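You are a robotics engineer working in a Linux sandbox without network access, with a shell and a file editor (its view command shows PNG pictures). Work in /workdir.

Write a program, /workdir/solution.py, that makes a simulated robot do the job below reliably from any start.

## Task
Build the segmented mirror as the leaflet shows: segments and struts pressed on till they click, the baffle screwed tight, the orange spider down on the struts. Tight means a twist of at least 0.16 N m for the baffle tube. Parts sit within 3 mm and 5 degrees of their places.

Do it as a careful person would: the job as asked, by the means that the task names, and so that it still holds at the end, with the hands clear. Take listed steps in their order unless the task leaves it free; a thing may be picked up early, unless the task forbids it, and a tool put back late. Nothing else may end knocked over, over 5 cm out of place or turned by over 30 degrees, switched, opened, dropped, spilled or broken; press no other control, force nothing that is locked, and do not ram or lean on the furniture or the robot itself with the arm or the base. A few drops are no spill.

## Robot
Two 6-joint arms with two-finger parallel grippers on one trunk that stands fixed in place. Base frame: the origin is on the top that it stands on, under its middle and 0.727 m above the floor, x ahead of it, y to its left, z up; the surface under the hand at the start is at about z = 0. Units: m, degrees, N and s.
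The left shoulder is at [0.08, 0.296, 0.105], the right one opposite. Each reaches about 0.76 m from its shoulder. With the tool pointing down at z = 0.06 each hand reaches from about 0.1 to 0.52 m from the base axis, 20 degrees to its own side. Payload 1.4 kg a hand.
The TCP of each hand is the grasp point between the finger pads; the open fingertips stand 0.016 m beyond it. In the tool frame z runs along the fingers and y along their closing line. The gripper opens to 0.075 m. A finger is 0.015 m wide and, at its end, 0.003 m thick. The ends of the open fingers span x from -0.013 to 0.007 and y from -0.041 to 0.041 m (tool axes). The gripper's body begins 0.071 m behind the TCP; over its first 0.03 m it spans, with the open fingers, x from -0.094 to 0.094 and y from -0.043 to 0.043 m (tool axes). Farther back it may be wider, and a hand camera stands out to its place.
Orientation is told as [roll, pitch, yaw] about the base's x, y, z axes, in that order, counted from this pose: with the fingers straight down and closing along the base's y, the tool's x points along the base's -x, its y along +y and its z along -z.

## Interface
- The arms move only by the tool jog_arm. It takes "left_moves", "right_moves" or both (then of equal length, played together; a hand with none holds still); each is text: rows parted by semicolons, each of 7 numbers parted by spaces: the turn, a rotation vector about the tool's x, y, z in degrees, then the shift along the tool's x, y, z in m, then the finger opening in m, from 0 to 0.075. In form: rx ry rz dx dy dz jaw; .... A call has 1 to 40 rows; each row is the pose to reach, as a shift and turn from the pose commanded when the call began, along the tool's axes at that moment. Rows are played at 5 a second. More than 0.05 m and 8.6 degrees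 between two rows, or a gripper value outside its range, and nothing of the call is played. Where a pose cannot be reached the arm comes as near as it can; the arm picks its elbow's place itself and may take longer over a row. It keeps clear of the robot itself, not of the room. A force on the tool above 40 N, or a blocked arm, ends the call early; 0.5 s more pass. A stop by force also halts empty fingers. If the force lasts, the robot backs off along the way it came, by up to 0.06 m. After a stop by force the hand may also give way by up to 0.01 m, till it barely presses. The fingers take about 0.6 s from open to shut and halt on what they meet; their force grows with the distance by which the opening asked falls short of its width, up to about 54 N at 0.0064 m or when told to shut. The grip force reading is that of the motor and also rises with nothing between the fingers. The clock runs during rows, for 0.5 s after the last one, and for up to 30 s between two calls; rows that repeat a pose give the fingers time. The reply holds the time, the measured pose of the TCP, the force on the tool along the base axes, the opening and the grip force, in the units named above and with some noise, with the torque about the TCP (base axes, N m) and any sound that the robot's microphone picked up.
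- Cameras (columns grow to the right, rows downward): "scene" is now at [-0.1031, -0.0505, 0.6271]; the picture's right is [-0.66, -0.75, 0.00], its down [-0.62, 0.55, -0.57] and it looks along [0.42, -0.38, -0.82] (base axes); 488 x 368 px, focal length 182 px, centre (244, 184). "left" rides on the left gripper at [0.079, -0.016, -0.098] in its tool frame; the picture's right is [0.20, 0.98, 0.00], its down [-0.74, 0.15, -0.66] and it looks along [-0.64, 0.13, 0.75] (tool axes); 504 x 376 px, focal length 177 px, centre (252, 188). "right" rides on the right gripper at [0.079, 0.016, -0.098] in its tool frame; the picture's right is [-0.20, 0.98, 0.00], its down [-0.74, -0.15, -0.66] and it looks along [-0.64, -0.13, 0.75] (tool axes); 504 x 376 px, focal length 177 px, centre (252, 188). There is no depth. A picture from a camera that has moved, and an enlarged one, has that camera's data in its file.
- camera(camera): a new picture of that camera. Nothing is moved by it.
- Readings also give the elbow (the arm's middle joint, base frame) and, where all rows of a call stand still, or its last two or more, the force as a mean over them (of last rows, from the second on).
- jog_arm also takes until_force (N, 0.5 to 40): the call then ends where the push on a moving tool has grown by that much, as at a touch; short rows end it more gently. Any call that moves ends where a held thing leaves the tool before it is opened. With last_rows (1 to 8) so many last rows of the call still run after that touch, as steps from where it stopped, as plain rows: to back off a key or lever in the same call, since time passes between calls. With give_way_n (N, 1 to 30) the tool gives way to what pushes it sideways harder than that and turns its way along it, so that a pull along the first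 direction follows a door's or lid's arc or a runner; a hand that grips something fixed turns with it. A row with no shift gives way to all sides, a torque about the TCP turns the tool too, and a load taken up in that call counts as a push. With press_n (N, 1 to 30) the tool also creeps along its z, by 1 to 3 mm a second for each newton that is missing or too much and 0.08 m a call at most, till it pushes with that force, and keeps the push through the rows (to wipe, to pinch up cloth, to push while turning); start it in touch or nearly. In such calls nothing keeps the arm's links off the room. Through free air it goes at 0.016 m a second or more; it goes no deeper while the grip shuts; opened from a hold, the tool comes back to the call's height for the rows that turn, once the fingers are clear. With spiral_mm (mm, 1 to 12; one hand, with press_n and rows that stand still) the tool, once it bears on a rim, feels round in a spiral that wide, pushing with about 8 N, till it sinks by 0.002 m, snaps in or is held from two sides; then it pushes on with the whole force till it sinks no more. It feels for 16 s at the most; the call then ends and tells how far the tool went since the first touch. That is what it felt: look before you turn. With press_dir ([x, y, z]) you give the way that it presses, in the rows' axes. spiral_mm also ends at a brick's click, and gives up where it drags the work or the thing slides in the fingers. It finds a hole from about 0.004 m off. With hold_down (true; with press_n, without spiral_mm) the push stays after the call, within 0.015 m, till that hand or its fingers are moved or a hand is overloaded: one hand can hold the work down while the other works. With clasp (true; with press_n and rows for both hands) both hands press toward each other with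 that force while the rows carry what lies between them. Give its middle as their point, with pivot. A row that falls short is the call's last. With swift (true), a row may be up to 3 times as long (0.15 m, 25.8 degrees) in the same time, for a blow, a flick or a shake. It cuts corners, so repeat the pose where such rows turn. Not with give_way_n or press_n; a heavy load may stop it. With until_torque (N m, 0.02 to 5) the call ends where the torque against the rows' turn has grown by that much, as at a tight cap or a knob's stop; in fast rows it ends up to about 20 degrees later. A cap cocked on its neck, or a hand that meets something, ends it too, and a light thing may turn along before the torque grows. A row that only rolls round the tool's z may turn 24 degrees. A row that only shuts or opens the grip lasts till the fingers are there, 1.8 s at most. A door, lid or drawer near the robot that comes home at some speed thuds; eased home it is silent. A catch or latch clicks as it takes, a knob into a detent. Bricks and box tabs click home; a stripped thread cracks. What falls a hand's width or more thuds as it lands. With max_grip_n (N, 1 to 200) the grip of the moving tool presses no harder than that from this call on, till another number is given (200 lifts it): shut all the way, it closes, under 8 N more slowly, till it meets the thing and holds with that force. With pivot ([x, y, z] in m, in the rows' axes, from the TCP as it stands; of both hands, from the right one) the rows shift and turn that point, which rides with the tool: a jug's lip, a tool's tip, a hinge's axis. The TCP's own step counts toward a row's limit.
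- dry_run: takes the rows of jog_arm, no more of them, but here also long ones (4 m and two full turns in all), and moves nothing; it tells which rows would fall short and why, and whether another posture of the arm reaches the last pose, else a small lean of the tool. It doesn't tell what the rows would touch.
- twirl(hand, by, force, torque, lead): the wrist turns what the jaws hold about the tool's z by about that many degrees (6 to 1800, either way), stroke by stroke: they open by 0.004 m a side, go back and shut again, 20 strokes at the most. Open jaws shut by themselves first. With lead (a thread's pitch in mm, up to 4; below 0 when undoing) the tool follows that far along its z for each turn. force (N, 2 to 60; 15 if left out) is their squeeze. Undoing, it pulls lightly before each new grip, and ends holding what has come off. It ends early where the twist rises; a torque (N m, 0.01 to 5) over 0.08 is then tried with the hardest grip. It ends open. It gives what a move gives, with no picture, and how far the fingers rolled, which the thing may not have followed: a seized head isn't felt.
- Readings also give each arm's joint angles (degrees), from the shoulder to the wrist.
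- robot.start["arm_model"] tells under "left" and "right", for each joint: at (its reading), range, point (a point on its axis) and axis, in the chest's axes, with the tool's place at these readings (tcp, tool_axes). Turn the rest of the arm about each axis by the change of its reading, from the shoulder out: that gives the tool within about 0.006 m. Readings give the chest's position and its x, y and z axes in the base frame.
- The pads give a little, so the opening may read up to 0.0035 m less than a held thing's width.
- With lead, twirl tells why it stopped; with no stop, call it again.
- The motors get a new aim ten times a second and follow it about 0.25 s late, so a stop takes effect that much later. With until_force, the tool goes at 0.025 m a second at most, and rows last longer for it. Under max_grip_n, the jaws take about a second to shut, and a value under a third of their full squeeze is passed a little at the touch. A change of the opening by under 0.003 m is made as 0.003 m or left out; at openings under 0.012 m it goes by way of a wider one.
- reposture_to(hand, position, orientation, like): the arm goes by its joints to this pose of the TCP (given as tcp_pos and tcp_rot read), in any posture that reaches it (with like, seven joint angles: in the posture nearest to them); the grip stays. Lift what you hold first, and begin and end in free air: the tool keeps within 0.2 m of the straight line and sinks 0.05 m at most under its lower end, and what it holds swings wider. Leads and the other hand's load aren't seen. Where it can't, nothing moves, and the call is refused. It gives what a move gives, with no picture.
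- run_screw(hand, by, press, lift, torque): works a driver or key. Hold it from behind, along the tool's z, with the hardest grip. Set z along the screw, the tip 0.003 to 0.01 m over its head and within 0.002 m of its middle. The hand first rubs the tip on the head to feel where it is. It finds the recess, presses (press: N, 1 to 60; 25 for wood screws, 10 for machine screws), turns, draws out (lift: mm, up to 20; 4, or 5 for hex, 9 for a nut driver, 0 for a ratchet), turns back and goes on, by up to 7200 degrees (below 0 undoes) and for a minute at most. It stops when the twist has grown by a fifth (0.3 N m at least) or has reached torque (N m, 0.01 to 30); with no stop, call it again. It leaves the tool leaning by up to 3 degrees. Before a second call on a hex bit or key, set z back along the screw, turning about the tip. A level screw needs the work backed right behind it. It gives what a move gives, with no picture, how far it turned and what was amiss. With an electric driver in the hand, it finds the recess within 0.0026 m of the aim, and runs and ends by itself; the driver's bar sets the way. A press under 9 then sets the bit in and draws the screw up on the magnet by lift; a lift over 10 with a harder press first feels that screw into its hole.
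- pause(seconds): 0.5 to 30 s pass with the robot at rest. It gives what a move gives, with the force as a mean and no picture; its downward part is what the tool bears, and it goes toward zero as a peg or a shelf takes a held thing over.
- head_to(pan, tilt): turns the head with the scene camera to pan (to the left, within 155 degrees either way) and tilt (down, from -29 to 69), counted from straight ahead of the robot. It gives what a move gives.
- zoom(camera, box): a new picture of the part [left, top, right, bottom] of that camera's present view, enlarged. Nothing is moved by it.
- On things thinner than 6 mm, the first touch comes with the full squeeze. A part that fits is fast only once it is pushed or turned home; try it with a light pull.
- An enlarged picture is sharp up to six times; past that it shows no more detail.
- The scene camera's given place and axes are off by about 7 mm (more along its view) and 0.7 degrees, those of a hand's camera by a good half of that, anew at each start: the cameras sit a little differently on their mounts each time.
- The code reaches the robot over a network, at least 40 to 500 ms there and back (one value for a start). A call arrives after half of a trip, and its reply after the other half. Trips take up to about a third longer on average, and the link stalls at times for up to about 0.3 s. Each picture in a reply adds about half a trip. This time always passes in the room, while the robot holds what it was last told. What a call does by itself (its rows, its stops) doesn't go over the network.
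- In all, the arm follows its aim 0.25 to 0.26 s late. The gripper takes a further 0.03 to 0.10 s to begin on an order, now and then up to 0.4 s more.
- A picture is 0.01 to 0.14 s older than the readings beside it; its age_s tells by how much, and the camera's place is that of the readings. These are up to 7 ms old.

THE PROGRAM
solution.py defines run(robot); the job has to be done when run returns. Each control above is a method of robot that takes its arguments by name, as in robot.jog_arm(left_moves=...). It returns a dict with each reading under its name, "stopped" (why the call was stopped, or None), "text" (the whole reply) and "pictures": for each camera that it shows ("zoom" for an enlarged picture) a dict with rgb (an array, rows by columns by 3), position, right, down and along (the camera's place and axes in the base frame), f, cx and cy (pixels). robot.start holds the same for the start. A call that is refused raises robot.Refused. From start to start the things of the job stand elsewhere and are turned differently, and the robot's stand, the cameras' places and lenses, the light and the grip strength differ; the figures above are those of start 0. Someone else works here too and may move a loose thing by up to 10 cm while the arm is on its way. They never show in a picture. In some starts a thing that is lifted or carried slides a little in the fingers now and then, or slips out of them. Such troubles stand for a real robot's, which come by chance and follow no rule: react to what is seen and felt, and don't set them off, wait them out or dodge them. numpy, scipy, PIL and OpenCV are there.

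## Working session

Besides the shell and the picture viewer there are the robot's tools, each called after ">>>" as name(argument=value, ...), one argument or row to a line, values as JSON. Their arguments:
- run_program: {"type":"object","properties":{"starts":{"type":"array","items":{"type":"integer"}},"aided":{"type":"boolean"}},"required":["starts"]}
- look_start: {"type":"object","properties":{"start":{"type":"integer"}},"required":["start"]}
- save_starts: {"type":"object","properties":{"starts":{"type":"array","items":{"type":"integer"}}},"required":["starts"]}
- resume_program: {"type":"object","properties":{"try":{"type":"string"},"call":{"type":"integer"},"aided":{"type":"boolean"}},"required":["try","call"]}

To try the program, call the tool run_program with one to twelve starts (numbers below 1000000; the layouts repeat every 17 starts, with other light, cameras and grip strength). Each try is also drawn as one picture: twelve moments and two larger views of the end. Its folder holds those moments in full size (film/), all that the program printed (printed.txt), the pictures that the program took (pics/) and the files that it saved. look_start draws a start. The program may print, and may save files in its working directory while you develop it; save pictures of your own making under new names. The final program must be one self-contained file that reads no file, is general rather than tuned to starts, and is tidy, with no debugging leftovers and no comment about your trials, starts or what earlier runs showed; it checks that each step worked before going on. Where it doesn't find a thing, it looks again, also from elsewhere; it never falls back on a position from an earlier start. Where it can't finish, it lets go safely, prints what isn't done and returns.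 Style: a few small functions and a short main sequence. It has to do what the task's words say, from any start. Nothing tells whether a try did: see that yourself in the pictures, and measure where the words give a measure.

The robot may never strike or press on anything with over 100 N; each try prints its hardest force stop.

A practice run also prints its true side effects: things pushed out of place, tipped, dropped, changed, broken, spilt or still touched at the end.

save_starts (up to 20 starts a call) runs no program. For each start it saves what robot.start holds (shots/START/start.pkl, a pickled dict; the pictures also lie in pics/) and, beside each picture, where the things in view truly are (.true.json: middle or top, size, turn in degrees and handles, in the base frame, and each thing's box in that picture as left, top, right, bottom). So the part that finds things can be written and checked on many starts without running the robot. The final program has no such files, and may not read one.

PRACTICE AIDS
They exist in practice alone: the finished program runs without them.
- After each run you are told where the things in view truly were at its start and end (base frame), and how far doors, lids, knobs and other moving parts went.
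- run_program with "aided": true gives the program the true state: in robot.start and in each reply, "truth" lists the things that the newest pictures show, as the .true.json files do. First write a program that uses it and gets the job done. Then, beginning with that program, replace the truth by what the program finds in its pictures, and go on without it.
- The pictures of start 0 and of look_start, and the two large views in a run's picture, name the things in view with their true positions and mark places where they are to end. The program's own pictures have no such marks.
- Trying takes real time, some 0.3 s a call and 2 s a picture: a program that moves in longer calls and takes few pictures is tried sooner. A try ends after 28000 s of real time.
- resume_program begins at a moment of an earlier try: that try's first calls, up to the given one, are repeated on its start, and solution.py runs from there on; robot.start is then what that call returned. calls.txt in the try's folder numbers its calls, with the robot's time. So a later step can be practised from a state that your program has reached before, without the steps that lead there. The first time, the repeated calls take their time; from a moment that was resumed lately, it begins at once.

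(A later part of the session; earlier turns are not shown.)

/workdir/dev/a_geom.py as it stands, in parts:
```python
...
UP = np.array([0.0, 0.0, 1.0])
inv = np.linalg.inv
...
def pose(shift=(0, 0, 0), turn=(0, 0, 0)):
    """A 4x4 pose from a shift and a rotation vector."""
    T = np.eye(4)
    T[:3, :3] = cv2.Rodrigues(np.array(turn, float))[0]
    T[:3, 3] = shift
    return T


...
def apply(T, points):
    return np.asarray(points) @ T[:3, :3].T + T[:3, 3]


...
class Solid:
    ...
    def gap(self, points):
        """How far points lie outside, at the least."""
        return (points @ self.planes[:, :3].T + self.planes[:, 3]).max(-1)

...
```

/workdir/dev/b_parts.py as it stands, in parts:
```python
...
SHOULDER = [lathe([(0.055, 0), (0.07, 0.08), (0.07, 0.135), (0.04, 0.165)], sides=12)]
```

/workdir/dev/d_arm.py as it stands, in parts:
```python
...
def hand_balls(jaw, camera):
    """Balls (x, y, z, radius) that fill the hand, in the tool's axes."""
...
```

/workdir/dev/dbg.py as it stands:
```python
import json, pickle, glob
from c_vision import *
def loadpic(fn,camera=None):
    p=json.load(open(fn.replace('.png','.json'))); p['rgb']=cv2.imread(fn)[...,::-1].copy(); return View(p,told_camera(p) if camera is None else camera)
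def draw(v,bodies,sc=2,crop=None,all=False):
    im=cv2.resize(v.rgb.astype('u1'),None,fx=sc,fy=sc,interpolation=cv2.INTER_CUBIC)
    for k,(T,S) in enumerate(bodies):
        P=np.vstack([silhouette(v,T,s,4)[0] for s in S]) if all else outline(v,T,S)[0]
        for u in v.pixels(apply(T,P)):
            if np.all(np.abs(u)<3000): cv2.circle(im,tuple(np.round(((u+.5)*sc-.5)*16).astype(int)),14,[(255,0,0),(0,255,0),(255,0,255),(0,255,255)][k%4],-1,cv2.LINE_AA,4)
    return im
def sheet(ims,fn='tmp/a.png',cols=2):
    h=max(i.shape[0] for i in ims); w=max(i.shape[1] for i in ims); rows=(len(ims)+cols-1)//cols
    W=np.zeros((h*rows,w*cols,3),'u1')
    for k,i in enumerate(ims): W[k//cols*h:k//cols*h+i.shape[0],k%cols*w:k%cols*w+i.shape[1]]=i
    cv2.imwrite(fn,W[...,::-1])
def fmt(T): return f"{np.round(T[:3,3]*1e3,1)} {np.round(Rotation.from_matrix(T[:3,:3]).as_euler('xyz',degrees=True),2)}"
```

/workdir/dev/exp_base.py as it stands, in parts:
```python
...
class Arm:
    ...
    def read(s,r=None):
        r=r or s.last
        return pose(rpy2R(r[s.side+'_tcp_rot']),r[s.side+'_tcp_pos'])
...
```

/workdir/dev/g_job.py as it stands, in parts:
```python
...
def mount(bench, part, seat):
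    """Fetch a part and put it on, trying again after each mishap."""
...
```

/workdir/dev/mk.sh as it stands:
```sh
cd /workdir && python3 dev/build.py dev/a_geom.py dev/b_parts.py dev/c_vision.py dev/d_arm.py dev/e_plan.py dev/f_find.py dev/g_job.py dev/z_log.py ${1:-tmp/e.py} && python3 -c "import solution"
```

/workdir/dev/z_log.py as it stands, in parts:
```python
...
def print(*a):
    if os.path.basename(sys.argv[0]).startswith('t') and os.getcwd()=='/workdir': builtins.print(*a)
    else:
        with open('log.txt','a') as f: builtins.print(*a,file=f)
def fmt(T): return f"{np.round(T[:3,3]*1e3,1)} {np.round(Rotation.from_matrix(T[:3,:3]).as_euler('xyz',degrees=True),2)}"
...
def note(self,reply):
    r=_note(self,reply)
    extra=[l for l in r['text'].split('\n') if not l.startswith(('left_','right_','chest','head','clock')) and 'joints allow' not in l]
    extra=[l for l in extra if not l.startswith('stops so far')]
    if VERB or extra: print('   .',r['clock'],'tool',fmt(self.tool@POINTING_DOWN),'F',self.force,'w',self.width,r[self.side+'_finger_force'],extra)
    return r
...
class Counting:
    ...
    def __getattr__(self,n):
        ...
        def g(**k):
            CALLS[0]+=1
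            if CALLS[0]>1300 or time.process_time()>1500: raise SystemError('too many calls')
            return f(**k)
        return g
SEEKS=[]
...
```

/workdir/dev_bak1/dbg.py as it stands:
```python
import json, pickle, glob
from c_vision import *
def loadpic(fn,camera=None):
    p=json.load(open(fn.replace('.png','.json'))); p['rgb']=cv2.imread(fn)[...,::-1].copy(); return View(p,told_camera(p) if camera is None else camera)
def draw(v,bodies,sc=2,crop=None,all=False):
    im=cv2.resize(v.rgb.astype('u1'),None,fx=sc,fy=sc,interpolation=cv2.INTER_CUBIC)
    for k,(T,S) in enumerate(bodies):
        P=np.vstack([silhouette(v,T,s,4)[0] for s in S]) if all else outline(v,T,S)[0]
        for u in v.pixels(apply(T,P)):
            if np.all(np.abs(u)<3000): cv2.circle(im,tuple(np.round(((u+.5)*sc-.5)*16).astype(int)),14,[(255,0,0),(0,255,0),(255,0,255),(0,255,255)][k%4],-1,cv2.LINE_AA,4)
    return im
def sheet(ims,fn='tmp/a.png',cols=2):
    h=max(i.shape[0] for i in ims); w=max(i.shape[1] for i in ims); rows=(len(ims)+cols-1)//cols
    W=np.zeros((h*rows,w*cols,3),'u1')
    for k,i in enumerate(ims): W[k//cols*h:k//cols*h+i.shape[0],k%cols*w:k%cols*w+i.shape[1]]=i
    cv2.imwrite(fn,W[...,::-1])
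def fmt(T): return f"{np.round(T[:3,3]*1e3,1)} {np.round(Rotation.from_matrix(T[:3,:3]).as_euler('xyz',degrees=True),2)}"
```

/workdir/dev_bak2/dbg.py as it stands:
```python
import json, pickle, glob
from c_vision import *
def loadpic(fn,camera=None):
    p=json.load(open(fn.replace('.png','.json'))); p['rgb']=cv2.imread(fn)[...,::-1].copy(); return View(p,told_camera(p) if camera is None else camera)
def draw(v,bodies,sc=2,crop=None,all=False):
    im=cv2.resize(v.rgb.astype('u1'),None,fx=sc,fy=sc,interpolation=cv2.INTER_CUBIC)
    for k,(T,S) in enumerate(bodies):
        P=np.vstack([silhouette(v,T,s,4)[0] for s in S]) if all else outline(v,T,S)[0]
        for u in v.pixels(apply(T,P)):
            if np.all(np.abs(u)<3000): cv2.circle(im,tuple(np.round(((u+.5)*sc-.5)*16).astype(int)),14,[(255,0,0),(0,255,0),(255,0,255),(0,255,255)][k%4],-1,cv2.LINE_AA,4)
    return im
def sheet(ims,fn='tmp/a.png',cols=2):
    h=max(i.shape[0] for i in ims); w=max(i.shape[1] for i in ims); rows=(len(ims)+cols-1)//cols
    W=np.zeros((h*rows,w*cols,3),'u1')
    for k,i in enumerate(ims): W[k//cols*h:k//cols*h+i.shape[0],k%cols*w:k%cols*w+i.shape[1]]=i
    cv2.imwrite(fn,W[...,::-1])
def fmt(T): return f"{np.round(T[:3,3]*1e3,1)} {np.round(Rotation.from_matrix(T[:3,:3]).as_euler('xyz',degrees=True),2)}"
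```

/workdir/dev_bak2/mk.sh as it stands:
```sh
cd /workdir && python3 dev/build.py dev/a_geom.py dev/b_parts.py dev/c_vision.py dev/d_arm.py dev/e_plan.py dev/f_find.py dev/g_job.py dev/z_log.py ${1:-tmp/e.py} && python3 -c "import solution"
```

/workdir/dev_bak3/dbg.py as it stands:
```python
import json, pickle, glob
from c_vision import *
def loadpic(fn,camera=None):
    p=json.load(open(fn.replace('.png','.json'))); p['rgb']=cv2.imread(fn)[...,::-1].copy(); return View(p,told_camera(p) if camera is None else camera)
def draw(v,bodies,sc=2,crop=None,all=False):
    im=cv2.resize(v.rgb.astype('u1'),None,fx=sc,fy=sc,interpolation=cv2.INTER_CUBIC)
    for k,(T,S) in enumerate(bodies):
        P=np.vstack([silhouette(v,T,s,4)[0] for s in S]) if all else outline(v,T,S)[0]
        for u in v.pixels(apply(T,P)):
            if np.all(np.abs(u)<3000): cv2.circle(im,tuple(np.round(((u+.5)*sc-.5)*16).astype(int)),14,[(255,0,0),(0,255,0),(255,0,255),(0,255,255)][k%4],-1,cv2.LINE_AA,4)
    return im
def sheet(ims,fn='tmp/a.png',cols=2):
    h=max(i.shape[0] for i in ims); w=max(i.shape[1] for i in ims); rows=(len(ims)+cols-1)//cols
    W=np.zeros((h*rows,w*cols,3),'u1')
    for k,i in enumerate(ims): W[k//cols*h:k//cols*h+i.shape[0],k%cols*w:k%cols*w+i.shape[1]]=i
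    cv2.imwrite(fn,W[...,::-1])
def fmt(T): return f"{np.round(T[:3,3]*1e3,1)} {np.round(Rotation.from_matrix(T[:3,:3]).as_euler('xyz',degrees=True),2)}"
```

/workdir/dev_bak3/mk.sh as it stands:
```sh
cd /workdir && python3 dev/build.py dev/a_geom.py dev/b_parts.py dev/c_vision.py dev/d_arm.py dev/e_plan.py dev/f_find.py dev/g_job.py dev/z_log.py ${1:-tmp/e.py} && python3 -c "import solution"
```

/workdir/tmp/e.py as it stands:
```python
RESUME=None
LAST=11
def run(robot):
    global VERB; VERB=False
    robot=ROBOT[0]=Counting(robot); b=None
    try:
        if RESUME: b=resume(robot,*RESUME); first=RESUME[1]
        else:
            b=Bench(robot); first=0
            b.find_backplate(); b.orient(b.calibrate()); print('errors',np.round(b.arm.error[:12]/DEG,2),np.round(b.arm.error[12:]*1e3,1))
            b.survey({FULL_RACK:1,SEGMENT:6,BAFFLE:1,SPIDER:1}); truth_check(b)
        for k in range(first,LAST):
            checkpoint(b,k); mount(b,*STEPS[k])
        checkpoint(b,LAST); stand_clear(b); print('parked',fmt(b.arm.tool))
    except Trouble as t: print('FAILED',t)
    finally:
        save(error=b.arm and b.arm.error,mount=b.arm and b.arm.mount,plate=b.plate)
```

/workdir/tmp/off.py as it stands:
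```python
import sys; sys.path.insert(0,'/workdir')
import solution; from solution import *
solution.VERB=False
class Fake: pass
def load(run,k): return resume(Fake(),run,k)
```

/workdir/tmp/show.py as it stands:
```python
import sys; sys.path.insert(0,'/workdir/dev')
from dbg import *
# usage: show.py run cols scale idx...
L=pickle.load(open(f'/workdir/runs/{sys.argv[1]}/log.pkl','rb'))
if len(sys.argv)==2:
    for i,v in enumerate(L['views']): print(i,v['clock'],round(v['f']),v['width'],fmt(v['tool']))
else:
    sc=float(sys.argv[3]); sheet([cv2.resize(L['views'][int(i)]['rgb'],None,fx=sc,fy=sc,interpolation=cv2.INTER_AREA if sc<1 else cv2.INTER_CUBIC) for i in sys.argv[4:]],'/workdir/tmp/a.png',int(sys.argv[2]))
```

View /workdir/runs/049_start173/film.png

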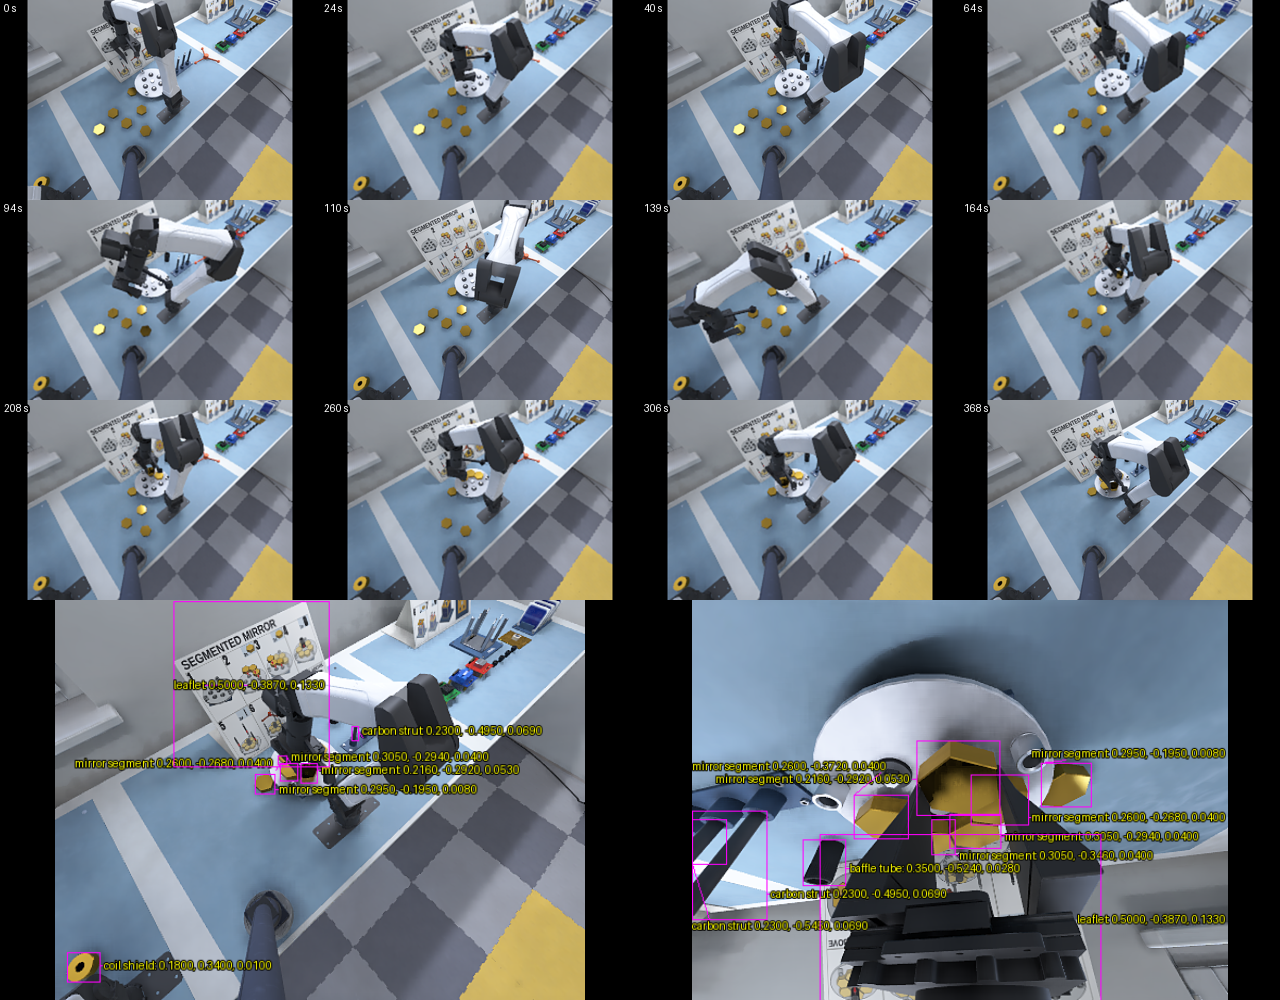

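```bash
cd /workdir; python3 - <<'E'
import re
s=open('/workdir/dev/z_log.py').read()
s=s.replace("""            return f(**k)
""","""            try: return f(**k)
            except self.Refused as e: print('   REFUSED',e,k); raise
""")
s=s.replace("""self.width,r[self.side+'_finger_force'],extra)""","""self.width,r[self.side+'_finger_force'],extra,*(('q',r[self.side+'_joint angles'],'lag',fmt(inv(self.read)@self.aim),[l for l in r['text'].split('\\n') if 'joints allow' in l]) if VERB and hasattr(self,'aim') else ()))""")
open('/workdir/dev/z_log.py','w').write(s)
E
sed "s/^RESUME=None/RESUME=('049_start173',4)/; s/^LAST=11/LAST=5/; s/VERB=False/VERB=True/" tmp/e.py > tmp/e1.py; sh dev/mk.sh tmp/e1.py; python3 -c "
import pickle; S=pickle.load(open('shots/3/start.pkl','rb')); print(S['arm_model']['right']['range'])"
```

```text
[[-148.0, 173.0], [-88.0, 118.0], [0.0, 0.0], [2.0, 175.0], [-88.0, 88.0], [2.0, 178.0], [-118.0, 118.0]]
```

>>> resume_program(
  try="049_start173",
  call=191,
  aided=true,
)

```text
start 173: the program ran to its end; ended at 370 s after 32 calls; force stops 0; side effects: none; picture: runs/050_start173/film.png
truly, at the start (base frame, m): secondary mirror spider middle [0.191, -0.715, 0.014], turned -8.0 degrees; mirror segment middle [0.167, -0.164, 0.008], turned 172.0 degrees; mirror segment middle [0.295, -0.195, 0.008], turned 156.0 degrees; mirror segment middle [0.159, -0.063, 0.008], turned -59.0 degrees; mirror segment middle [0.253, -0.041, 0.008], turned -63.0 degrees; mirror segment middle [0.064, -0.11, 0.008], turned -33.0 degrees; mirror segment middle [0.223, 0.055, 0.008], turned -10.0 degrees; baffle tube middle [0.35, -0.524, 0.028], turned 15.0 degrees; carbon strut middle [0.23, -0.495, 0.069], turned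 -90.0 degrees; carbon strut middle [0.23, -0.545, 0.069], turned -90.0 degrees; carbon strut middle [0.23, -0.595, 0.069], turned -90.0 degrees; leaflet middle [0.5, -0.387, 0.133], turned -88.0 degrees; coil shield middle [0.18, 0.34, 0.01], turned -90.0 degrees
truly, at the end (base frame, m): mirror segment middle [0.305, -0.294, 0.04], turned -150.0 degrees; mirror segment middle [0.295, -0.195, 0.008], turned 156.0 degrees; mirror segment middle [0.215, -0.294, 0.04], turned -90.0 degrees; mirror segment middle [0.305, -0.346, 0.04], turned -90.0 degrees; mirror segment middle [0.26, -0.268, 0.04], turned -89.0 degrees; mirror segment middle [0.26, -0.372, 0.04], turned -90.0 degrees; baffle tube middle [0.35, -0.524, 0.028], turned 15.0 degrees; carbon strut middle [0.23, -0.495, 0.069], turned -90.0 degrees; carbon strut middle [0.23, -0.545, 0.069], turned -90.0 degrees; carbon strut middle [0.23, -0.595, 0.069], turned -90.0 degrees; coil shield middle [0.18, 0.34, 0.01], turned -90.0 degrees; valve core middle [0.19, 0.43, 0.046], turned -90.0 degrees; leaflet middle [0.5, -0.387, 0.133], turned -88.0 degrees
```

```bash
cd /workdir; cut -c1-250 runs/050_start173/log.txt | sed 's/   \. //; s/tool //' | head -48; python3 tmp/show.py 049_start173 | tail -4
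```

```text
324.9 [ 274.7 -270.5  114.8] [-0.33 -9.23  0.52] F [-0.7 -0.7 -2. ] w 0.0605 0.1 [] q [7.6, -10.5, 0.0, 116.0, 72.5, 89.6, 6.5] lag [-0.1  0.5 -0.6] [0.06 0.1  0.3 ] ["right joints allow a turn about the tool's z of: [120.0, -130.0]"]
resumed off by [ 0.1  0.  -0.1] [-0.  0.  0.]
== checkpoint 4 call 191 clock 324.9
  choose mirror segment [187.9 -64.8  -0.1] [-0.16 -0.    0.62] tilt 10 score 0.89
329.6 [188.9 -80.2  84.2] [-0.03 -9.32 90.35] F [-0.7 -3.  -2.7] w 0.0644 0.0 [] q [61.4, -1.8, 0.0, 115.3, 65.5, 83.6, -29.1] lag [163.7 -70.  -50. ] [ 3.4  -6.87 89.47] ["right joints allow a turn about the tool's z of: [160.0, -90.0]"]
    locate [ 1.5 -0.2  1. ] [0.16 0.   0.  ] 0.99 132 0.97
332.1 [190.6 -73.5  54.4] [-0.12 -9.84 90.47] F [ 0.5 -0.1  1.5] w 0.0644 0.1 [] q [61.7, 0.7, 0.0, 119.8, 58.0, 83.5, -28.9] lag [  2.7   5.1 -29.8] [-0.15 -0.02 -0.14] ["right joints allow a turn about the tool's z of: [160.0, -90.0]"]
333.3 [189.5 -74.8  52.6] [-0.12 -9.64 90.56] F [1.8 1.9 1. ] w 0.0644 0.1 [] q [61.8, 0.6, 0.0, 120.3, 57.7, 83.5, -28.9] lag [-1.2 -0.  -0.3] [-0.13 -0.36 -0.07] ["right joints allow a turn about the tool's z of: [160.0, -90.0]"]
334.4 [189.5 -74.   52.7] [  0.08 -10.04  90.49] F [-1.2 -2.8 -1.1] w 0.0644 0.2 [] q [61.7, 0.5, 0.0, 120.4, 57.5, 83.2, -29.0] lag [0.1 1.  0.8] [ 0.06  0.04 -0.13] ["right joints allow a turn about the tool's z of: [160.0, -90.0]"]
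    locate [ 0.6  0.3 -0.4] [ 0.    0.   -0.23] 0.95 127 0.97
336.9 [190.5 -68.   22. ] [ 0.   -9.97 90.68] F [ 0.9 -0.4  2.7] w 0.0644 0.1 [] q [62.1, 4.1, 0.0, 124.0, 50.2, 83.3, -28.7] lag [  1.9   4.8 -30.4] [-0.15 -0.43  0.  ] ["right joints allow a turn about the tool's z of: [160.0, -90.0]"]
338.2 [189.5 -67.5  20.6] [ 0.01 -9.98 90.78] F [ 1.2 -1.1  0.8] w 0.0644 0.1 [] q [62.3, 4.2, 0.0, 124.2, 49.9, 83.3, -28.6] lag [ 0.1 -0.5 -0.1] [ 0.07 -0.04  0.38] ["right joints allow a turn about the tool's z of: [160.0, -90.0]"]
339.7 [189.3 -67.8  20.5] [ 0.03 -9.9  90.57] F [ 0.2 -2.1  0.3] w 0.0495 51.8 [] q [62.3, 4.2, 0.0, 124.3, 49.9, 83.4, -28.4] lag [-0.3 -0.3  1.2] [ 0.05 -0.12  0.17] ["right joints allow a turn about the tool's z of: [160.0, -90.0]"]
341.7 [190.2 -67.1  52.9] [ 0.02 -9.88 90.67] F [ 0.   0.  -3.4] w 0.0495 52.0 [] q [62.3, 2.0, 0.0, 118.9, 57.7, 83.4, -28.5] lag [ 3.4 -2.2 33.3] [ 0.06 -0.13  0.27] ["right joints allow a turn about the tool's z of: [160.0, -90.0]"]
    held 1 [-0.4 -0.6 -0. ] [-0.49 -0.04 -0.12] 0.95 137 [129, 130, 117, 102] 
346.1 [ 242.  -299.9   84.9] [-0.57 -9.69 59.55] F [3.5 1.6 0.8] w 0.0495 51.9 [] q [4.3, -19.5, 0.0, 129.1, 71.5, 80.4, -55.3] lag [-149.7  135.    66.3] [ -3.37   4.96 -31.09] ["right joints allow a turn about the tool's z of: [200.0, -60
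    held 1 [-0.1 -0.   0.3] [-0.11 -0.06  0.32] 0.84 87 [68, 73, 65, 61] 
      plate [-0.5 -0.1  0.1] [ 0.01  0.03 -0.22] 0.88 368
348.4 [ 240.4 -299.1   72.5] [-0.46 -9.61 59.64] F [-0.6 -1.4  0.8] w 0.0495 52.2 [] q [4.5, -19.3, 0.0, 131.9, 68.7, 80.4, -55.2] lag [ -1.9   0.9 -12.2] [-0.02 -0.28 -0.01] ["right joints allow a turn about the tool's z of: [190.0, -60.0]
    held 0 [ 0.2 -0.  -0.4] [-0.37 -0.06 -0.33] 0.82 89 [73, 71, 64, 61] 
      plate [-0.5  0.6 -0.1] [-0.08 -0.01  0.  ] 0.88 332
350.9 [ 239.8 -298.1   64.5] [-0.55 -9.54 59.83] F [ 1.2 -1.7  0.6] w 0.0495 51.8 [] q [5.0, -19.2, 0.0, 133.6, 66.8, 80.6, -54.9] lag [-0.6 -0.2 -7.8] [ 0.02 -0.31  0.08] ["right joints allow a turn about the tool's z of: [190.0, -60.0]"]
352.1 [ 239.9 -298.5   63.2] [-0.84 -9.77 59.44] F [ 0.7 -0.8  0.3] w 0.0495 51.7 [] q [4.8, -19.6, 0.0, 134.1, 66.2, 80.6, -54.6] lag [-0.4 -0.4 -0.5] [ 0.11  0.12 -0.2 ] ["right joints allow a turn about the tool's z of: [190.0, -60.0]"]
353.2 [ 240.1 -298.    63.2] [-0.94 -9.77 59.63] F [ 1.  -0.9 -0.5] w 0.0495 52.0 [] q [5.0, -19.6, 0.0, 134.1, 66.1, 80.6, -54.6] lag [ 0.1 -1.   0.2] [ 0.48 -0.03  0.18] ["right joints allow a turn about the tool's z of: [190.0, -60.0]"]
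    held 1 [-0.1  0.   0.2] [-0.03 -0.04  0.02] 0.85 94 [78, 80, 72, 66] 
      plate [-0.2  0.4  0.2] [-0.01 -0.08  0.06] 0.85 298
354.9 [ 240.9 -298.9   61.5] [-1.04 -9.87 59.34] F [-0.8  0.9  1.4] w 0.0495 51.8 [] q [4.8, -19.4, 0.0, 134.4, 65.5, 80.7, -54.6] lag [-0.9 -0.2 -1.9] [ 0.35  0.1  -0.11] ["right joints allow a turn about the tool's z of: [190.0, -60.0]"]
      lower [ 0.5 -0.2  9.3] lag 0.2 [-0.8  0.9  1.4]
355.8 [ 240.6 -298.8   59.9] [-1.03 -9.78 59.33] F [-0.1  0.8  0.3] w 0.0495 51.9 [] q [4.8, -19.4, 0.0, 134.8, 65.2, 80.7, -54.6] lag [-0.5 -1.  -1.6] [ 0.35 -0.   -0.12] ["right joints allow a turn about the tool's z of: [190.0, -60.0]"]
      lower [ 0.2 -0.   7.7] lag 0.6 [-0.1  0.8  0.3]
356.8 [ 240.3 -299.2   58. ] [-1.13 -9.58 59.41] F [1.  0.3 1.1] w 0.0495 51.9 [] q [4.8, -19.3, 0.0, 135.2, 64.7, 80.9, -54.6] lag [-1.  -0.8 -1.4] [ 0.26 -0.21 -0.04] ["right joints allow a turn about the tool's z of: [190.0, -60.0]"]
      lower [-0.1 -0.6  5.7] lag 0.7 [1.  0.3 1.1]
357.8 [ 240.2 -299.6   55.5] [-1.03 -9.57 59.31] F [0.6 0.3 1.4] w 0.0495 52.1 [] q [4.8, -19.1, 0.0, 135.6, 64.2, 80.9, -54.6] lag [-1.3 -0.6 -1.8] [ 0.35 -0.2  -0.14] ["right joints allow a turn about the tool's z of: [190.0, -60.0]"]
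      lower [-0.3 -0.9  3.3] lag 0.3 [0.6 0.3 1.4]
358.7 [ 240.6 -298.9   54.2] [-0.93 -9.48 59.5 ] F [-0.5 -0.2  0.8] w 0.0495 52.4 [] q [5.0, -18.9, 0.0, 135.8, 63.9, 80.9, -54.6] lag [-0.9 -0.6 -1.1] [ 0.47 -0.32  0.05] ["right joints allow a turn about the tool's z of: [190.0, -60.0]"]
      lower [ 0.  -0.2  1.9] lag 1.0 [-0.5 -0.2  0.8]
359.7 [ 240.6 -298.7   53.5] [-0.93 -9.39 59.49] F [ 2.4 -1.1  9.8] w 0.0495 52.2 [] q [5.1, -18.8, 0.0, 135.9, 63.7, 81.0, -54.5] lag [-1.2 -0.7  0.2] [ 0.47 -0.42  0.04] ["right joints allow a turn about the tool's z of: [40.0, -60.0]"]
      lower [ 0.  -0.1  1.2] lag 2.3 [ 2.4 -1.1  9.8]
360.6 [ 240.2 -298.7   52.7] [-1.03 -9.39 59.59] F [ 1.6 -1.2 15.9] w 0.0495 51.9 [] q [5.1, -18.8, 0.0, 136.1, 63.5, 81.0, -54.5] lag [-1.4 -1.   1.4] [ 0.38 -0.43  0.14] ["right joints allow a turn about the tool's z of: [40.0, -60.0]"]
      lower [-0.3 -0.1  0.4] lag 3.5 [ 1.6 -1.2 15.9]
361.6 [ 240.1 -299.1   51.7] [-0.93 -9.38 59.49] F [ 2.2 -2.2 18.1] w 0.0495 51.6 ['heard: snap'] q [5.1, -18.8, 0.0, 136.3, 63.3, 81.0, -54.5] lag [-1.6 -1.1  2.5] [ 0.47 -0.42  0.04] ["right joints allow a turn about the tool's z of: [40.
      lower [-0.5 -0.4 -0.6] lag 4.5 [ 2.2 -2.2 18.1]
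362.6 [ 239.6 -299.1   50.2] [-0.93 -9.19 59.57] F [ 3.8 -1.5 21.4] w 0.0495 51.5 [] q [5.3, -18.7, 0.0, 136.6, 63.1, 81.2, -54.3] lag [-2.  -1.7  3.1] [ 0.48 -0.63  0.12] ["right joints allow a turn about the tool's z of: [40.0, -60.0]"]
      lower [-1.  -0.5 -2.1] lag 5.1 [ 3.8 -1.5 21.4]
363.7 [ 240.2 -299.5   52. ] [-1.22 -9.2  59.46] F [-1.6 -0.7  7.5] w 0.0495 52.0 [] q [5.2, -18.9, 0.0, 136.3, 63.3, 81.3, -54.3] lag [-2.  -1.4  6.8] [ 0.17 -0.62  0.02] ["right joints allow a turn about the tool's z of: [40.0, -60.0]"]
365.2 [ 240.  -299.6   51.6] [-1.02 -9.21 59.27] F [0.  0.1 1. ] w 0.0605 0.1 [] q [5.1, -18.7, 0.0, 136.3, 63.3, 81.2, -54.3] lag [0.  0.4 1.4] [-0.13  0.03 -0.3 ] ["right joints allow a turn about the tool's z of: [40.0, -60.0]"]
367.5 [ 234.3 -307.7  114.7] [-1.2  -8.97 59.07] F [-1.1  1.4 -3. ] w 0.0605 0.0 [] q [2.9, -21.6, 0.0, 123.7, 79.1, 81.3, -56.2] lag [-1.3 -6.7 64.6] [-0.26  0.05 -0.49] ["right joints allow a turn about the tool's z of: [200.0, -60.0]"]
== checkpoint 5 call 222 clock 367.5
43 341.8 339 0.0495 [190.8 -66.7  52.5] [-179.94    9.77  -89.29]
44 347.1 313 0.0495 [ 242.2 -296.2   85.6] [-179.21    9.79  179.97]
45 351.8 326 0.0495 [ 239.9 -296.7   72.3] [-179.26    9.85  179.63]
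46 363.4 329 0.0495 [ 240.3 -295.3   65. ] [179.45   9.55 178.7 ]
```

```bash
cd /workdir; cat > tmp/t_sh.py <<'E'
from off import *
import glob
b=load('049_start173',4); arm=b.arm
L=pickle.load(open('runs/049_start173/log.pkl','rb'))
balls=hand_balls(0.05,arm.mount[:3,3])
print(arm.chain.points[:3], arm.chain.base)
for k in (44,45,46):
    v=L['views'][k]; P=apply(v['tool'],balls[:,:3])-arm.chain.base
    g=SHOULDER[0].gap(P)-balls[:,3]; i=g.argsort()[:3]
    print(k,np.degrees(v['read_q']).round(1),[(P[j].round(3),balls[j,3],g[j].round(4)) for j in i])
# least distance of the camera ball from the shoulder axis in all logged views
rows=[]
for f in glob.glob('runs/04[5-9]*/log.pkl'):
    L=pickle.load(open(f,'rb'))
    if L['mount'] is None: continue
    balls=hand_balls(0.05,L['mount'][:3,3])
    for k,v in enumerate(L['views']):
        base=np.array([0.08,0.296*np.sign(L['plate'][1,3]),0])
        P=apply(v['tool'],balls[:,:3])-base; g=SHOULDER[0].gap(P)-balls[:,3]; j=g.argmin()
        if g[j]<0.03: rows.append((g[j].round(4),f[5:17],k,np.hypot(*P[j,:2]).round(3),P[j,2].round(3),balls[j,3]))
for r in sorted(rows)[:25]: print(*r)
E
python3 tmp/t_sh.py
```

```text
[[ 0.0601 -0.2999  0.0641]
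 [ 0.0801 -0.2998  0.105 ]
 [ 0.193  -0.2994  0.3437]] [ 0.0601 -0.2999  0.    ]
44 [  1.7 -18.6 128.5  67.5  89.2   1.2] [(array([0.088, 0.02 , 0.171]), np.float64(0.019), np.float64(0.0222)), (array([0.093, 0.02 , 0.174]), np.float64(0.009), np.float64(0.0374)), (array([0.108, 0.02 , 0.178]), np.float64(0.009), np.float64(0.0506))]
45 [  1.5 -18.8 131.7  64.4  89.1   1.4] [(array([0.086, 0.02 , 0.158]), np.float64(0.019), np.float64(0.0114)), (array([0.09, 0.02, 0.16]), np.float64(0.009), np.float64(0.0266)), (array([0.105, 0.02 , 0.164]), np.float64(0.009), np.float64(0.0398))]
46 [  0.8 -18.1 132.9  62.8  87.9   1.6] [(array([0.087, 0.021, 0.151]), np.float64(0.019), np.float64(0.0077)), (array([0.091, 0.021, 0.154]), np.float64(0.009), np.float64(0.0229)), (array([0.107, 0.021, 0.158]), np.float64(0.009), np.float64(0.036))]
-0.0078 049_start134 29 0.079 0.141 0.019
-0.0068 049_start173 46 0.069 0.151 0.019
-0.0037 049_start134 30 0.084 0.143 0.019
-0.0031 049_start173 45 0.068 0.158 0.019
-0.003 045_start109 84 0.086 0.125 0.019
-0.0018 046_start112 47 0.076 0.14 0.011230571428571428
-0.0011 046_start116 38 0.085 0.143 0.019
-0.001 046_start112 48 0.085 0.134 0.018
-0.0008 047_start124 52 0.078 0.138 0.011230571428571428
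0.0004 046_start116 39 0.088 0.142 0.019
0.0009 045_start107 48 0.088 0.143 0.019
0.0012 046_start113 39 0.065 0.044 0.0021588518518518506
0.0012 046_start114 43 0.083 0.107 0.011230571428571428
0.0015 045_start109 83 0.081 0.151 0.019
0.0022 045_start109 50 0.089 0.135 0.018
0.0028 046_start118 41 0.082 0.141 0.011230571428571428
0.0029 046_start112 49 0.089 0.134 0.018
0.0029 049_start135 43 0.089 0.134 0.018
0.0032 045_start109 49 0.084 0.141 0.011230571428571428
0.0034 046_start118 42 0.089 0.133 0.018
0.0036 049_start135 42 0.082 0.142 0.011230571428571428
0.0038 046_start116 26 0.091 0.144 0.019
0.0041 045_start109 85 0.093 0.14 0.019
0.0047 045_start108 28 0.092 0.139 0.019
0.0047 048_start139 5 0.071 0.167 0.019
```

```bash
cd /workdir; cat > tmp/t_sh.py <<'E'
from off import *
import glob
rows=[]
for f in glob.glob('runs/0[2-5]*/log.pkl'):
    L=pickle.load(open(f,'rb'))
    if L.get('mount') is None or L.get('plate') is None: continue
    balls=hand_balls(0.05,L['mount'][:3,3]); best={}
    for k,v in enumerate(L['views']):
        base=np.array([0.06,0.3*np.sign(L['plate'][1,3]),0])
        P=apply(v['tool'],balls[:,:3])-base; g=SHOULDER[0].gap(P)-balls[:,3]; j=g.argmin()
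        if g[j]<0.03: rows.append((g[j].round(4),f[5:17],k,np.hypot(*P[j,:2]).round(3),P[j,2].round(3),balls[j,3].round(3),np.degrees(v['read_q']).round().tolist()))
for r in sorted(rows)[:22]: print(*r)
E
python3 tmp/t_sh.py
```

```text
0.0032 023_start12/ 49 0.09 0.133 0.018 [34.0, -29.0, 142.0, 64.0, 91.0, 49.0]
0.0032 027_start29/ 49 0.09 0.137 0.018 [34.0, -29.0, 141.0, 65.0, 92.0, 49.0]
0.0037 023_start12/ 48 0.09 0.135 0.018 [33.0, -28.0, 141.0, 64.0, 91.0, 48.0]
0.0041 027_start5/l 47 0.087 0.149 0.019 [63.0, -15.0, 135.0, 64.0, 90.0, 16.0]
0.0042 026_start12/ 49 0.091 0.139 0.018 [34.0, -28.0, 141.0, 65.0, 91.0, 49.0]
0.0043 027_start29/ 48 0.091 0.136 0.018 [33.0, -28.0, 141.0, 64.0, 92.0, 48.0]
0.0043 027_start5/l 48 0.087 0.15 0.019 [63.0, -16.0, 135.0, 64.0, 90.0, 16.0]
0.0051 023_start12/ 47 0.084 0.141 0.011 [34.0, -29.0, 135.0, 72.0, 92.0, 48.0]
0.0051 026_start12/ 48 0.092 0.135 0.018 [33.0, -28.0, 141.0, 64.0, 91.0, 48.0]
0.0073 046_start116 38 0.097 0.143 0.019 [20.0, -24.0, 140.0, 61.0, 96.0, 26.0]
0.0078 049_start173 46 0.089 0.151 0.019 [1.0, -18.0, 133.0, 63.0, 88.0, 2.0]
0.0079 027_start29/ 47 0.086 0.144 0.011 [33.0, -28.0, 134.0, 72.0, 92.0, 48.0]
0.0082 047_start124 52 0.089 0.138 0.011 [52.0, -38.0, 139.0, 72.0, 74.0, -53.0]
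0.0094 025_start15/ 25 0.098 0.141 0.019 [5.0, -14.0, 132.0, 51.0, 87.0, -10.0]
0.0096 026_start12/ 47 0.086 0.146 0.011 [34.0, -29.0, 134.0, 73.0, 91.0, 50.0]
0.0099 049_start134 29 0.099 0.141 0.019 [5.0, -14.0, 132.0, 51.0, 87.0, -10.0]
0.0107 046_start116 39 0.1 0.142 0.019 [19.0, -22.0, 139.0, 61.0, 96.0, 26.0]
0.0109 021_start10/ 51 0.098 0.136 0.019 [46.0, -31.0, 142.0, 61.0, 94.0, 40.0]
0.0111 021_start10/ 52 0.098 0.134 0.019 [45.0, -30.0, 142.0, 60.0, 94.0, 39.0]
0.0111 045_start107 48 0.101 0.143 0.019 [60.0, -11.0, 130.0, 55.0, 89.0, -7.0]
0.0115 049_start173 45 0.088 0.158 0.019 [2.0, -19.0, 132.0, 64.0, 89.0, 1.0]
0.0127 021_start10/ 50 0.092 0.14 0.011 [48.0, -34.0, 137.0, 70.0, 94.0, 41.0]
```

```bash
cd /workdir; grep -v "locate\|  held\|  plate\|lower\|press \|stroke\|^    [a-z ]* 0\.[0-9]* \[" runs/049_start137/log.txt | awk '/checkpoint 0/{f=1} /checkpoint 2 /{f=0} f' | cut -c1-175 | uniq | head -75
```

```text
== checkpoint 0 call 46 clock 97.6
  choose mirror segment [229.3  13.4   0.2] [ 0.09 -0.41 30.1 ] tilt 10 score 1.27
   . 155.9 tool [ 384.2 -223.2   50.9] [-0.75 -9.34 45.21] F [ 2.4  0.2 21. ] w 0.0494 60.4 ['heard: snap']
== checkpoint 1 call 84 clock 160.5
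  choose mirror segment [159.  -49.3  -0.1] [ 0.3  -0.16  2.57] tilt 10 score 1.28
   . 176.1 tool [255. -45.  84.] [ -4.7  -15.12  78.19] F [-0.3  0.  -0.4] w 0.0 45.3 ['stopped in row 5 (right hand): the held thing left the tool; the commanded pose is now 
the arm was stopped on its way; trying again
      LOST at [256.8 -40.7  65.8] [  5.39  -3.94 -12.46] 0.0
== checkpoint seek1 call 105 clock 190.1
    fallen [200.5 -64.8  23.3] [ -90.67   80.86 -106.49] 0.23 31 True [np.float64(0.48), np.float64(0.19), np.float64(0.26)]
    fallen [284.  -49.9  26. ] [ -88.1    79.43 -101.48] 0.59 36 True [np.float64(0.39), np.float64(0.14), np.float64(0.57)]
    fallen [292.7 -51.   10.4] [-14.27  33.44 108.49] 0.82 40 False [np.float64(0.71), np.float64(0.74), np.float64(0.58)]
    fallen [198.6 -59.3  10.3] [-3.55 -0.19 38.13] 0.92 141 True [np.float64(0.89), np.float64(0.85), np.float64(0.87)]
    fallen [198.6 -59.3  10.3] [  1.41   3.37 158.15] 0.94 144 True [np.float64(0.89), np.float64(0.85), np.float64(0.87)]
    fallen [198.6 -59.3  10.3] [  2.01  -2.83 -81.95] 0.94 144 True [np.float64(0.89), np.float64(0.85), np.float64(0.87)]
  choose mirror segment [198.9 -59.7   2.3] [  0.     0.   158.15] tilt 10 score 1.31
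    ends nan 0.20682961
    ends nan 1.399321
   . 238.1 tool [ 398.  -171.6   50.9] [-0.64 -9.08 45.57] F [ 1.6 -0.2 18.8] w 0.0494 59.8 ['heard: snap']
```

```bash
cd /workdir; grep -v "locate\|  held\|  plate\|lower\|press \|stroke\|fallen\|^    [a-z ]* 0\.[0-9]* \[" runs/049_start137/log.txt | awk '/checkpoint 2 /{f=1} /checkpoint 7 /{f=0} f' | sed 's/stopped in row//; s/(right hand): the force on the tool passed its limit//; s/   \. //' | cut -c1-135 | uniq | head -75; grep -c . runs/049_start137/log.txt
```

```text
== checkpoint 2 call 146 clock 242.9
  choose mirror segment [292.4 -52.7   0. ] [ 0.07 -0.16 -3.59] tilt 10 score 0.93
258.0 tool [319.9 -63.1 131.4] [-10.08 -16.29  78.01] F [-0.2 -0.3  0.9] w 0.0 41.5 [' 6 (right hand): the held thing left the tool; th
the arm was stopped on its way; trying again
      LOST at [324.5 -58.8 109. ] [  6.38  -9.43 -14.42] 0.0
== checkpoint seek2 call 167 clock 271.6
  choose mirror segment [340.8 -27.9   1.9] [   0.      0.   -157.56] tilt 10 score 1.02
    ends nan 9.365877
the mirror segment lies the other way round; trying again
  choose mirror segment [ 150.  -180.3    0.1] [-0.19 -0.34 46.8 ] tilt 0 score 0.84
323.0 tool [ 364.9 -134.8   51. ] [ -0.94   0.08 105.18] F [ 0.7  3.7 18.7] w 0.0494 59.9 ['heard: snap']
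== checkpoint 3 call 206 clock 327.6
  choose mirror segment [ 212.7 -322.8    0.1] [-0.23 -0.14 29.36] tilt 10 score 0.82
372.8 tool [ 312.8 -149.1   52.3] [  0.88 -10.33  45.02] F [ 1.2  1.1 19.4] w 0.0494 60.4 ['heard: snap']
== checkpoint 4 call 245 clock 377.4
  choose mirror segment [ -31.2 -103.4   -0.3] [-1.14 -0.02 43.36] tilt 28 score 0.58
425.6 tool [ 295.1 -200.5   48.6] [ -1.05 -26.78  45.61] F [-10.   -6.4  24.7] w 0.0494 60.2 ['heard: snap']
== checkpoint 5 call 287 clock 430.2
  choose mirror segment [338.7 -28.1  20. ] [-180.      0.   -156.68] tilt -130 score -7.63
    ends nan nan
  put_down [ 90.9 -79.9  24.9] [ 90. -30. -81.]
== checkpoint seek3 call 317 clock 481.0
  choose mirror segment [ 95.5 -75.   29.6] [-76.45  87.52 118.34] tilt 45 score -3.68
    ends nan nan
505.7 tool [ 62.6 -94.2  49.5] [-34.69  35.45 171.25] F [-1.3 -2.  19. ] w 0.0637 0.0 [' 5  at 66 N (the readings are from after the st
the hand was stopped on its way to the mirror segment; trying again
  choose mirror segment [ 93.3 -74.5  31.8] [-54.25  88.46 140.1 ] tilt -130 score -7.31
    ends nan nan
  put_down [ 75.1 -82.4  24.9] [90. 30. 99.]
== checkpoint seek4 call 361 clock 573.0
  choose mirror segment [ 79.  -81.6  29.4] [-105.81   89.76  -99.5 ] tilt 45 score -3.06
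    ends nan nan
593.4 tool [108.8 -95.8  49.6] [35.33 38.17 30.47] F [ 2.6 -0.5  2.8] w 0.064 0.1 [' 5  at 55 N (the readings are from after the stop);
the hand was stopped on its way to the mirror segment; trying again
  choose mirror segment [ 75.1 -83.5  29.6] [167.73  89.56 174.09] tilt 45 score -7.06
    ends nan nan
605.0 tool [106.5 -93.6  48.9] [35.81 37.67 31.15] F [ 1.3  0.1 10.8] w 0.0637 0.0 [' 5  at 44 N (the readings are from after the stop)
the hand was stopped on its way to the mirror segment; trying again
  choose mirror segment [ 75.4 -83.4  29.6] [124.82  89.5  131.22] tilt 45 score -11.06
    ends nan nan
617.9 tool [111.1 -96.6  49.8] [36.03 38.04 31.4 ] F [4.1 1.2 4.4] w 0.0637 0.1 [' 5  at 52 N (the readings are from after the stop); t
the hand was stopped on its way to the mirror segment; trying again
  choose mirror segment [ 75.6 -83.7  29.2] [-178.29   89.79 -172.03] tilt -130 score -11.95
    ends nan nan
641.9 tool [ 65.8 -90.8  49.8] [-36.62  33.91 163.64] F [ 0.1 -1.2 13.7] w 0.0637 0.0 [' 6  at 54 N (the readings are from after the st
the hand was stopped on its way to the mirror segment; trying again
  choose mirror segment [ 76.5 -80.5  31.9] [39.97 86.39 45.46] tilt 45 score -15.06
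    ends nan nan
661.1 tool [111.2 -98.   48.9] [35.93 37.55 30.8 ] F [ 2.4 -1.9  6.2] w 0.0637 0.1 [' 5  at 49 N (the readings are from after the stop)
the hand was stopped on its way to the mirror segment; trying again
  choose mirror segment [ 76.5 -83.8  29.6] [163.45  89.55 169.55] tilt -130 score -15.99
    ends nan nan
683.0 tool [ 62.6 -93.2  53.2] [-39.99  33.21 161.18] F [-4.3  0.2  1.7] w 0.064 0.0 [' 5  at 40 N (the readings are from after the sto
the hand was stopped on its way to the mirror segment; trying again
  choose mirror segment [ 76.5 -80.2  31.7] [59.66 85.33 65.24] tilt 45 score -19.06
    ends nan nan
702.6 tool [108.6 -95.   48.1] [34.55 37.88 30.49] F [-0.8 -0.9  5. ] w 0.0637 0.1 [' 5  at 45 N (the readings are from after the stop)
the hand was stopped on its way to the mirror segment; trying again
  choose mirror segment [ 75.1 -83.4  29.3] [-155.75   89.72 -149.34] tilt -130 score -19.95
    ends nan nan
  put_down [ 393.7 -486.1   24.9] [-90.  30. -13.]
== checkpoint seek5 call 462 clock 780.2
  choose mirror segment [ 396.2 -488.6   26.6] [-146.81   88.83  -61.19] tilt -40 score -3.55
    ends nan 0.72765857
    ends nan 1.1171271
812.2 tool [ 398.3 -464.6   69. ] [  43.66  -41.8  -126.21] F [0.4 0.3 0.8] w 0.0 46.0 [' 6 (right hand): the held thing left the tool;
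the mirror segment is not in the fingers; trying again
      LOST at [ 400.5 -486.3   62.8] [-135.44   88.72  -50.09] 0.0
== checkpoint seek6 call 483 clock 829.9
  choose mirror segment [ 415.7 -511.4   -0.6] [ 0.    0.   31.82] tilt 10 score 1.04
    ends nan 0.8654232
    ends nan 0.95557564
881.3 tool [ 335.4 -234.4   50.9] [  0.63  -9.19 -14.96] F [-4.7  1.3 19.7] w 0.0494 59.5 ['heard: snap']
== checkpoint 6 call 519 clock 886.8
  choose baffle tube [ 292.2 -396.9   -0. ] [-0.09  0.06 -0.47] tilt 0 score 1.6
472
```

```bash
cd /workdir; python3 tmp/show.py 049_start137 | awk '$2>476 && $2<606' | cut -c1-100; awk '/checkpoint seek3/{f=1} /checkpoint seek4/{f=0} f' runs/049_start137/log.txt | cut -c1-330 | grep -v lower | head -16
```

```text
63 477.3 177 0.0603 [  79.  -107.7  166. ] [179.7    9.53 -95.69]
64 481.0 177 0.0603 [ 57.7 -90.7 166. ] [ 179.85    9.91 -155.89]
65 501.8 444 0.0642 [  40.5 -120.7   77.7] [-139.25  -36.2   -12.87]
66 503.9 384 0.0642 [  57.8 -100.6   60.7] [-141.34  -35.93  -12.25]
67 520.0 528 0.0642 [144.9 -94.5  83.5] [ 141.01  -33.28 -141.67]
68 525.2 455 0.0642 [119.9 -89.3  61. ] [ 141.96  -34.6  -142.13]
69 530.6 441 0.0489 [ 95.  -82.5  68.3] [ 140.87  -33.1  -141.41]
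70 544.8 441 0.0489 [ 67.5 -90.   72.3] [-144.15  -30.91  -13.07]
71 566.0 177 0.0601 [106.  -96.6 170.9] [-178.74    9.35  -35.96]
72 569.4 177 0.0601 [  79.6 -107.4  170.7] [-179.26   10.18  -95.52]
73 573.0 177 0.0601 [ 57.2 -91.5 169.5] [ 179.74   10.65 -155.39]
74 586.9 516 0.064 [ 148.  -102.2   82.7] [ 141.83  -37.14 -147.22]
75 591.1 453 0.064 [118.8 -95.3  58. ] [ 140.55  -37.94 -147.05]
76 597.8 504 0.064 [ 142.4 -103.2   79.6] [ 139.6   -38.2  -146.36]
77 603.0 450 0.064 [119.  -95.1  58.2] [ 140.9   -37.94 -147.26]
== checkpoint seek3 call 317 clock 481.0
    fallen [ 92.8 -75.3  26.9] [-0.83 25.72  1.79] 0.39 50 True [np.float64(0.35), np.float64(0.33), np.float64(0.78)]
    fallen [ 92.8 -75.3  26.9] [-0.83 25.72  1.79] 0.39 50 True [np.float64(0.35), np.float64(0.33), np.float64(0.78)]
    fallen [ 92.8 -75.3  26.9] [-0.83 25.72  1.79] 0.39 50 True [np.float64(0.35), np.float64(0.33), np.float64(0.78)]
    fallen [ 87.8 -77.   29.7] [-76.45  87.52 118.34] 0.97 112 True [np.float64(0.85), np.float64(0.8), np.float64(0.87)]
    fallen [ 87.8 -77.   29.7] [-76.45  87.52 118.34] 0.97 112 True [np.float64(0.85), np.float64(0.8), np.float64(0.87)]
    fallen [ 87.8 -77.   29.7] [-76.45  87.52 118.34] 0.97 112 True [np.float64(0.85), np.float64(0.8), np.float64(0.87)]
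  choose mirror segment [ 95.5 -75.   29.6] [-76.45  87.52 118.34] tilt 45 score -3.68
    locate [-1.7 -1.3  2.5] [ 0.51 -0.96  1.7 ] 0.89 108 0.76
    ends nan nan
    locate [-0.4  0.2 -0.4] [-0.07  0.65 -0.55] 0.95 110 0.72
    ends nan nan
   . 505.7 tool [ 62.6 -94.2  49.5] [-34.69  35.45 171.25] F [-1.3 -2.  19. ] w 0.0637 0.0 ['stopped in row 5 (right hand): the force on the tool passed its limit at 66 N (the readings are from after the stop); the commanded pose is now the measured one']
the hand was stopped on its way to the mirror segment; trying again
  choose mirror segment [ 93.3 -74.5  31.8] [-54.25  88.46 140.1 ] tilt -130 score -7.31
    locate [1.6 3.4 0.8] [-0.24 -0.14  0.81] 0.94 131 0.94
```

```bash
cd /workdir; python3 tmp/show.py 049_start137 3 1 65 66 68 69 75 73; cat > tmp/t_sh.py <<'E'
from off import *
L=pickle.load(open('runs/049_start137/log.pkl','rb'))
balls=hand_balls(0.064,L['mount'][:3,3])
for k in (66,68,75):
    T=L['views'][k]['tool']@pose(UP*0.0325); P=apply(T,balls[:,:3]); z=P[:,2]-balls[:,3]; j=z.argsort()[:2]
    print(k,[(balls[i].round(3),z[i].round(4)) for i in j], np.degrees(L['views'][k]['read_q']).round())
E
python3 tmp/t_sh.py
```

```text
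66 [(array([-0.057,  0.046, -0.058,  0.011]), np.float64(0.0088)), (array([-0.047,  0.042, -0.043,  0.009]), np.float64(0.0096))] [138.  -6. 148.  49. 140. -39.]
68 [(array([-0.006, -0.034,  0.012,  0.002]), np.float64(0.0093)), (array([-0.013, -0.034,  0.004,  0.003]), np.float64(0.01))] [ 43.  22. 116.  75.  49.   6.]
75 [(array([-0.057, -0.046, -0.058,  0.011]), np.float64(0.0041)), (array([-0.078, -0.036, -0.082,  0.018]), np.float64(0.0041))] [ 40.  22. 120.  74.  46.   8.]
```

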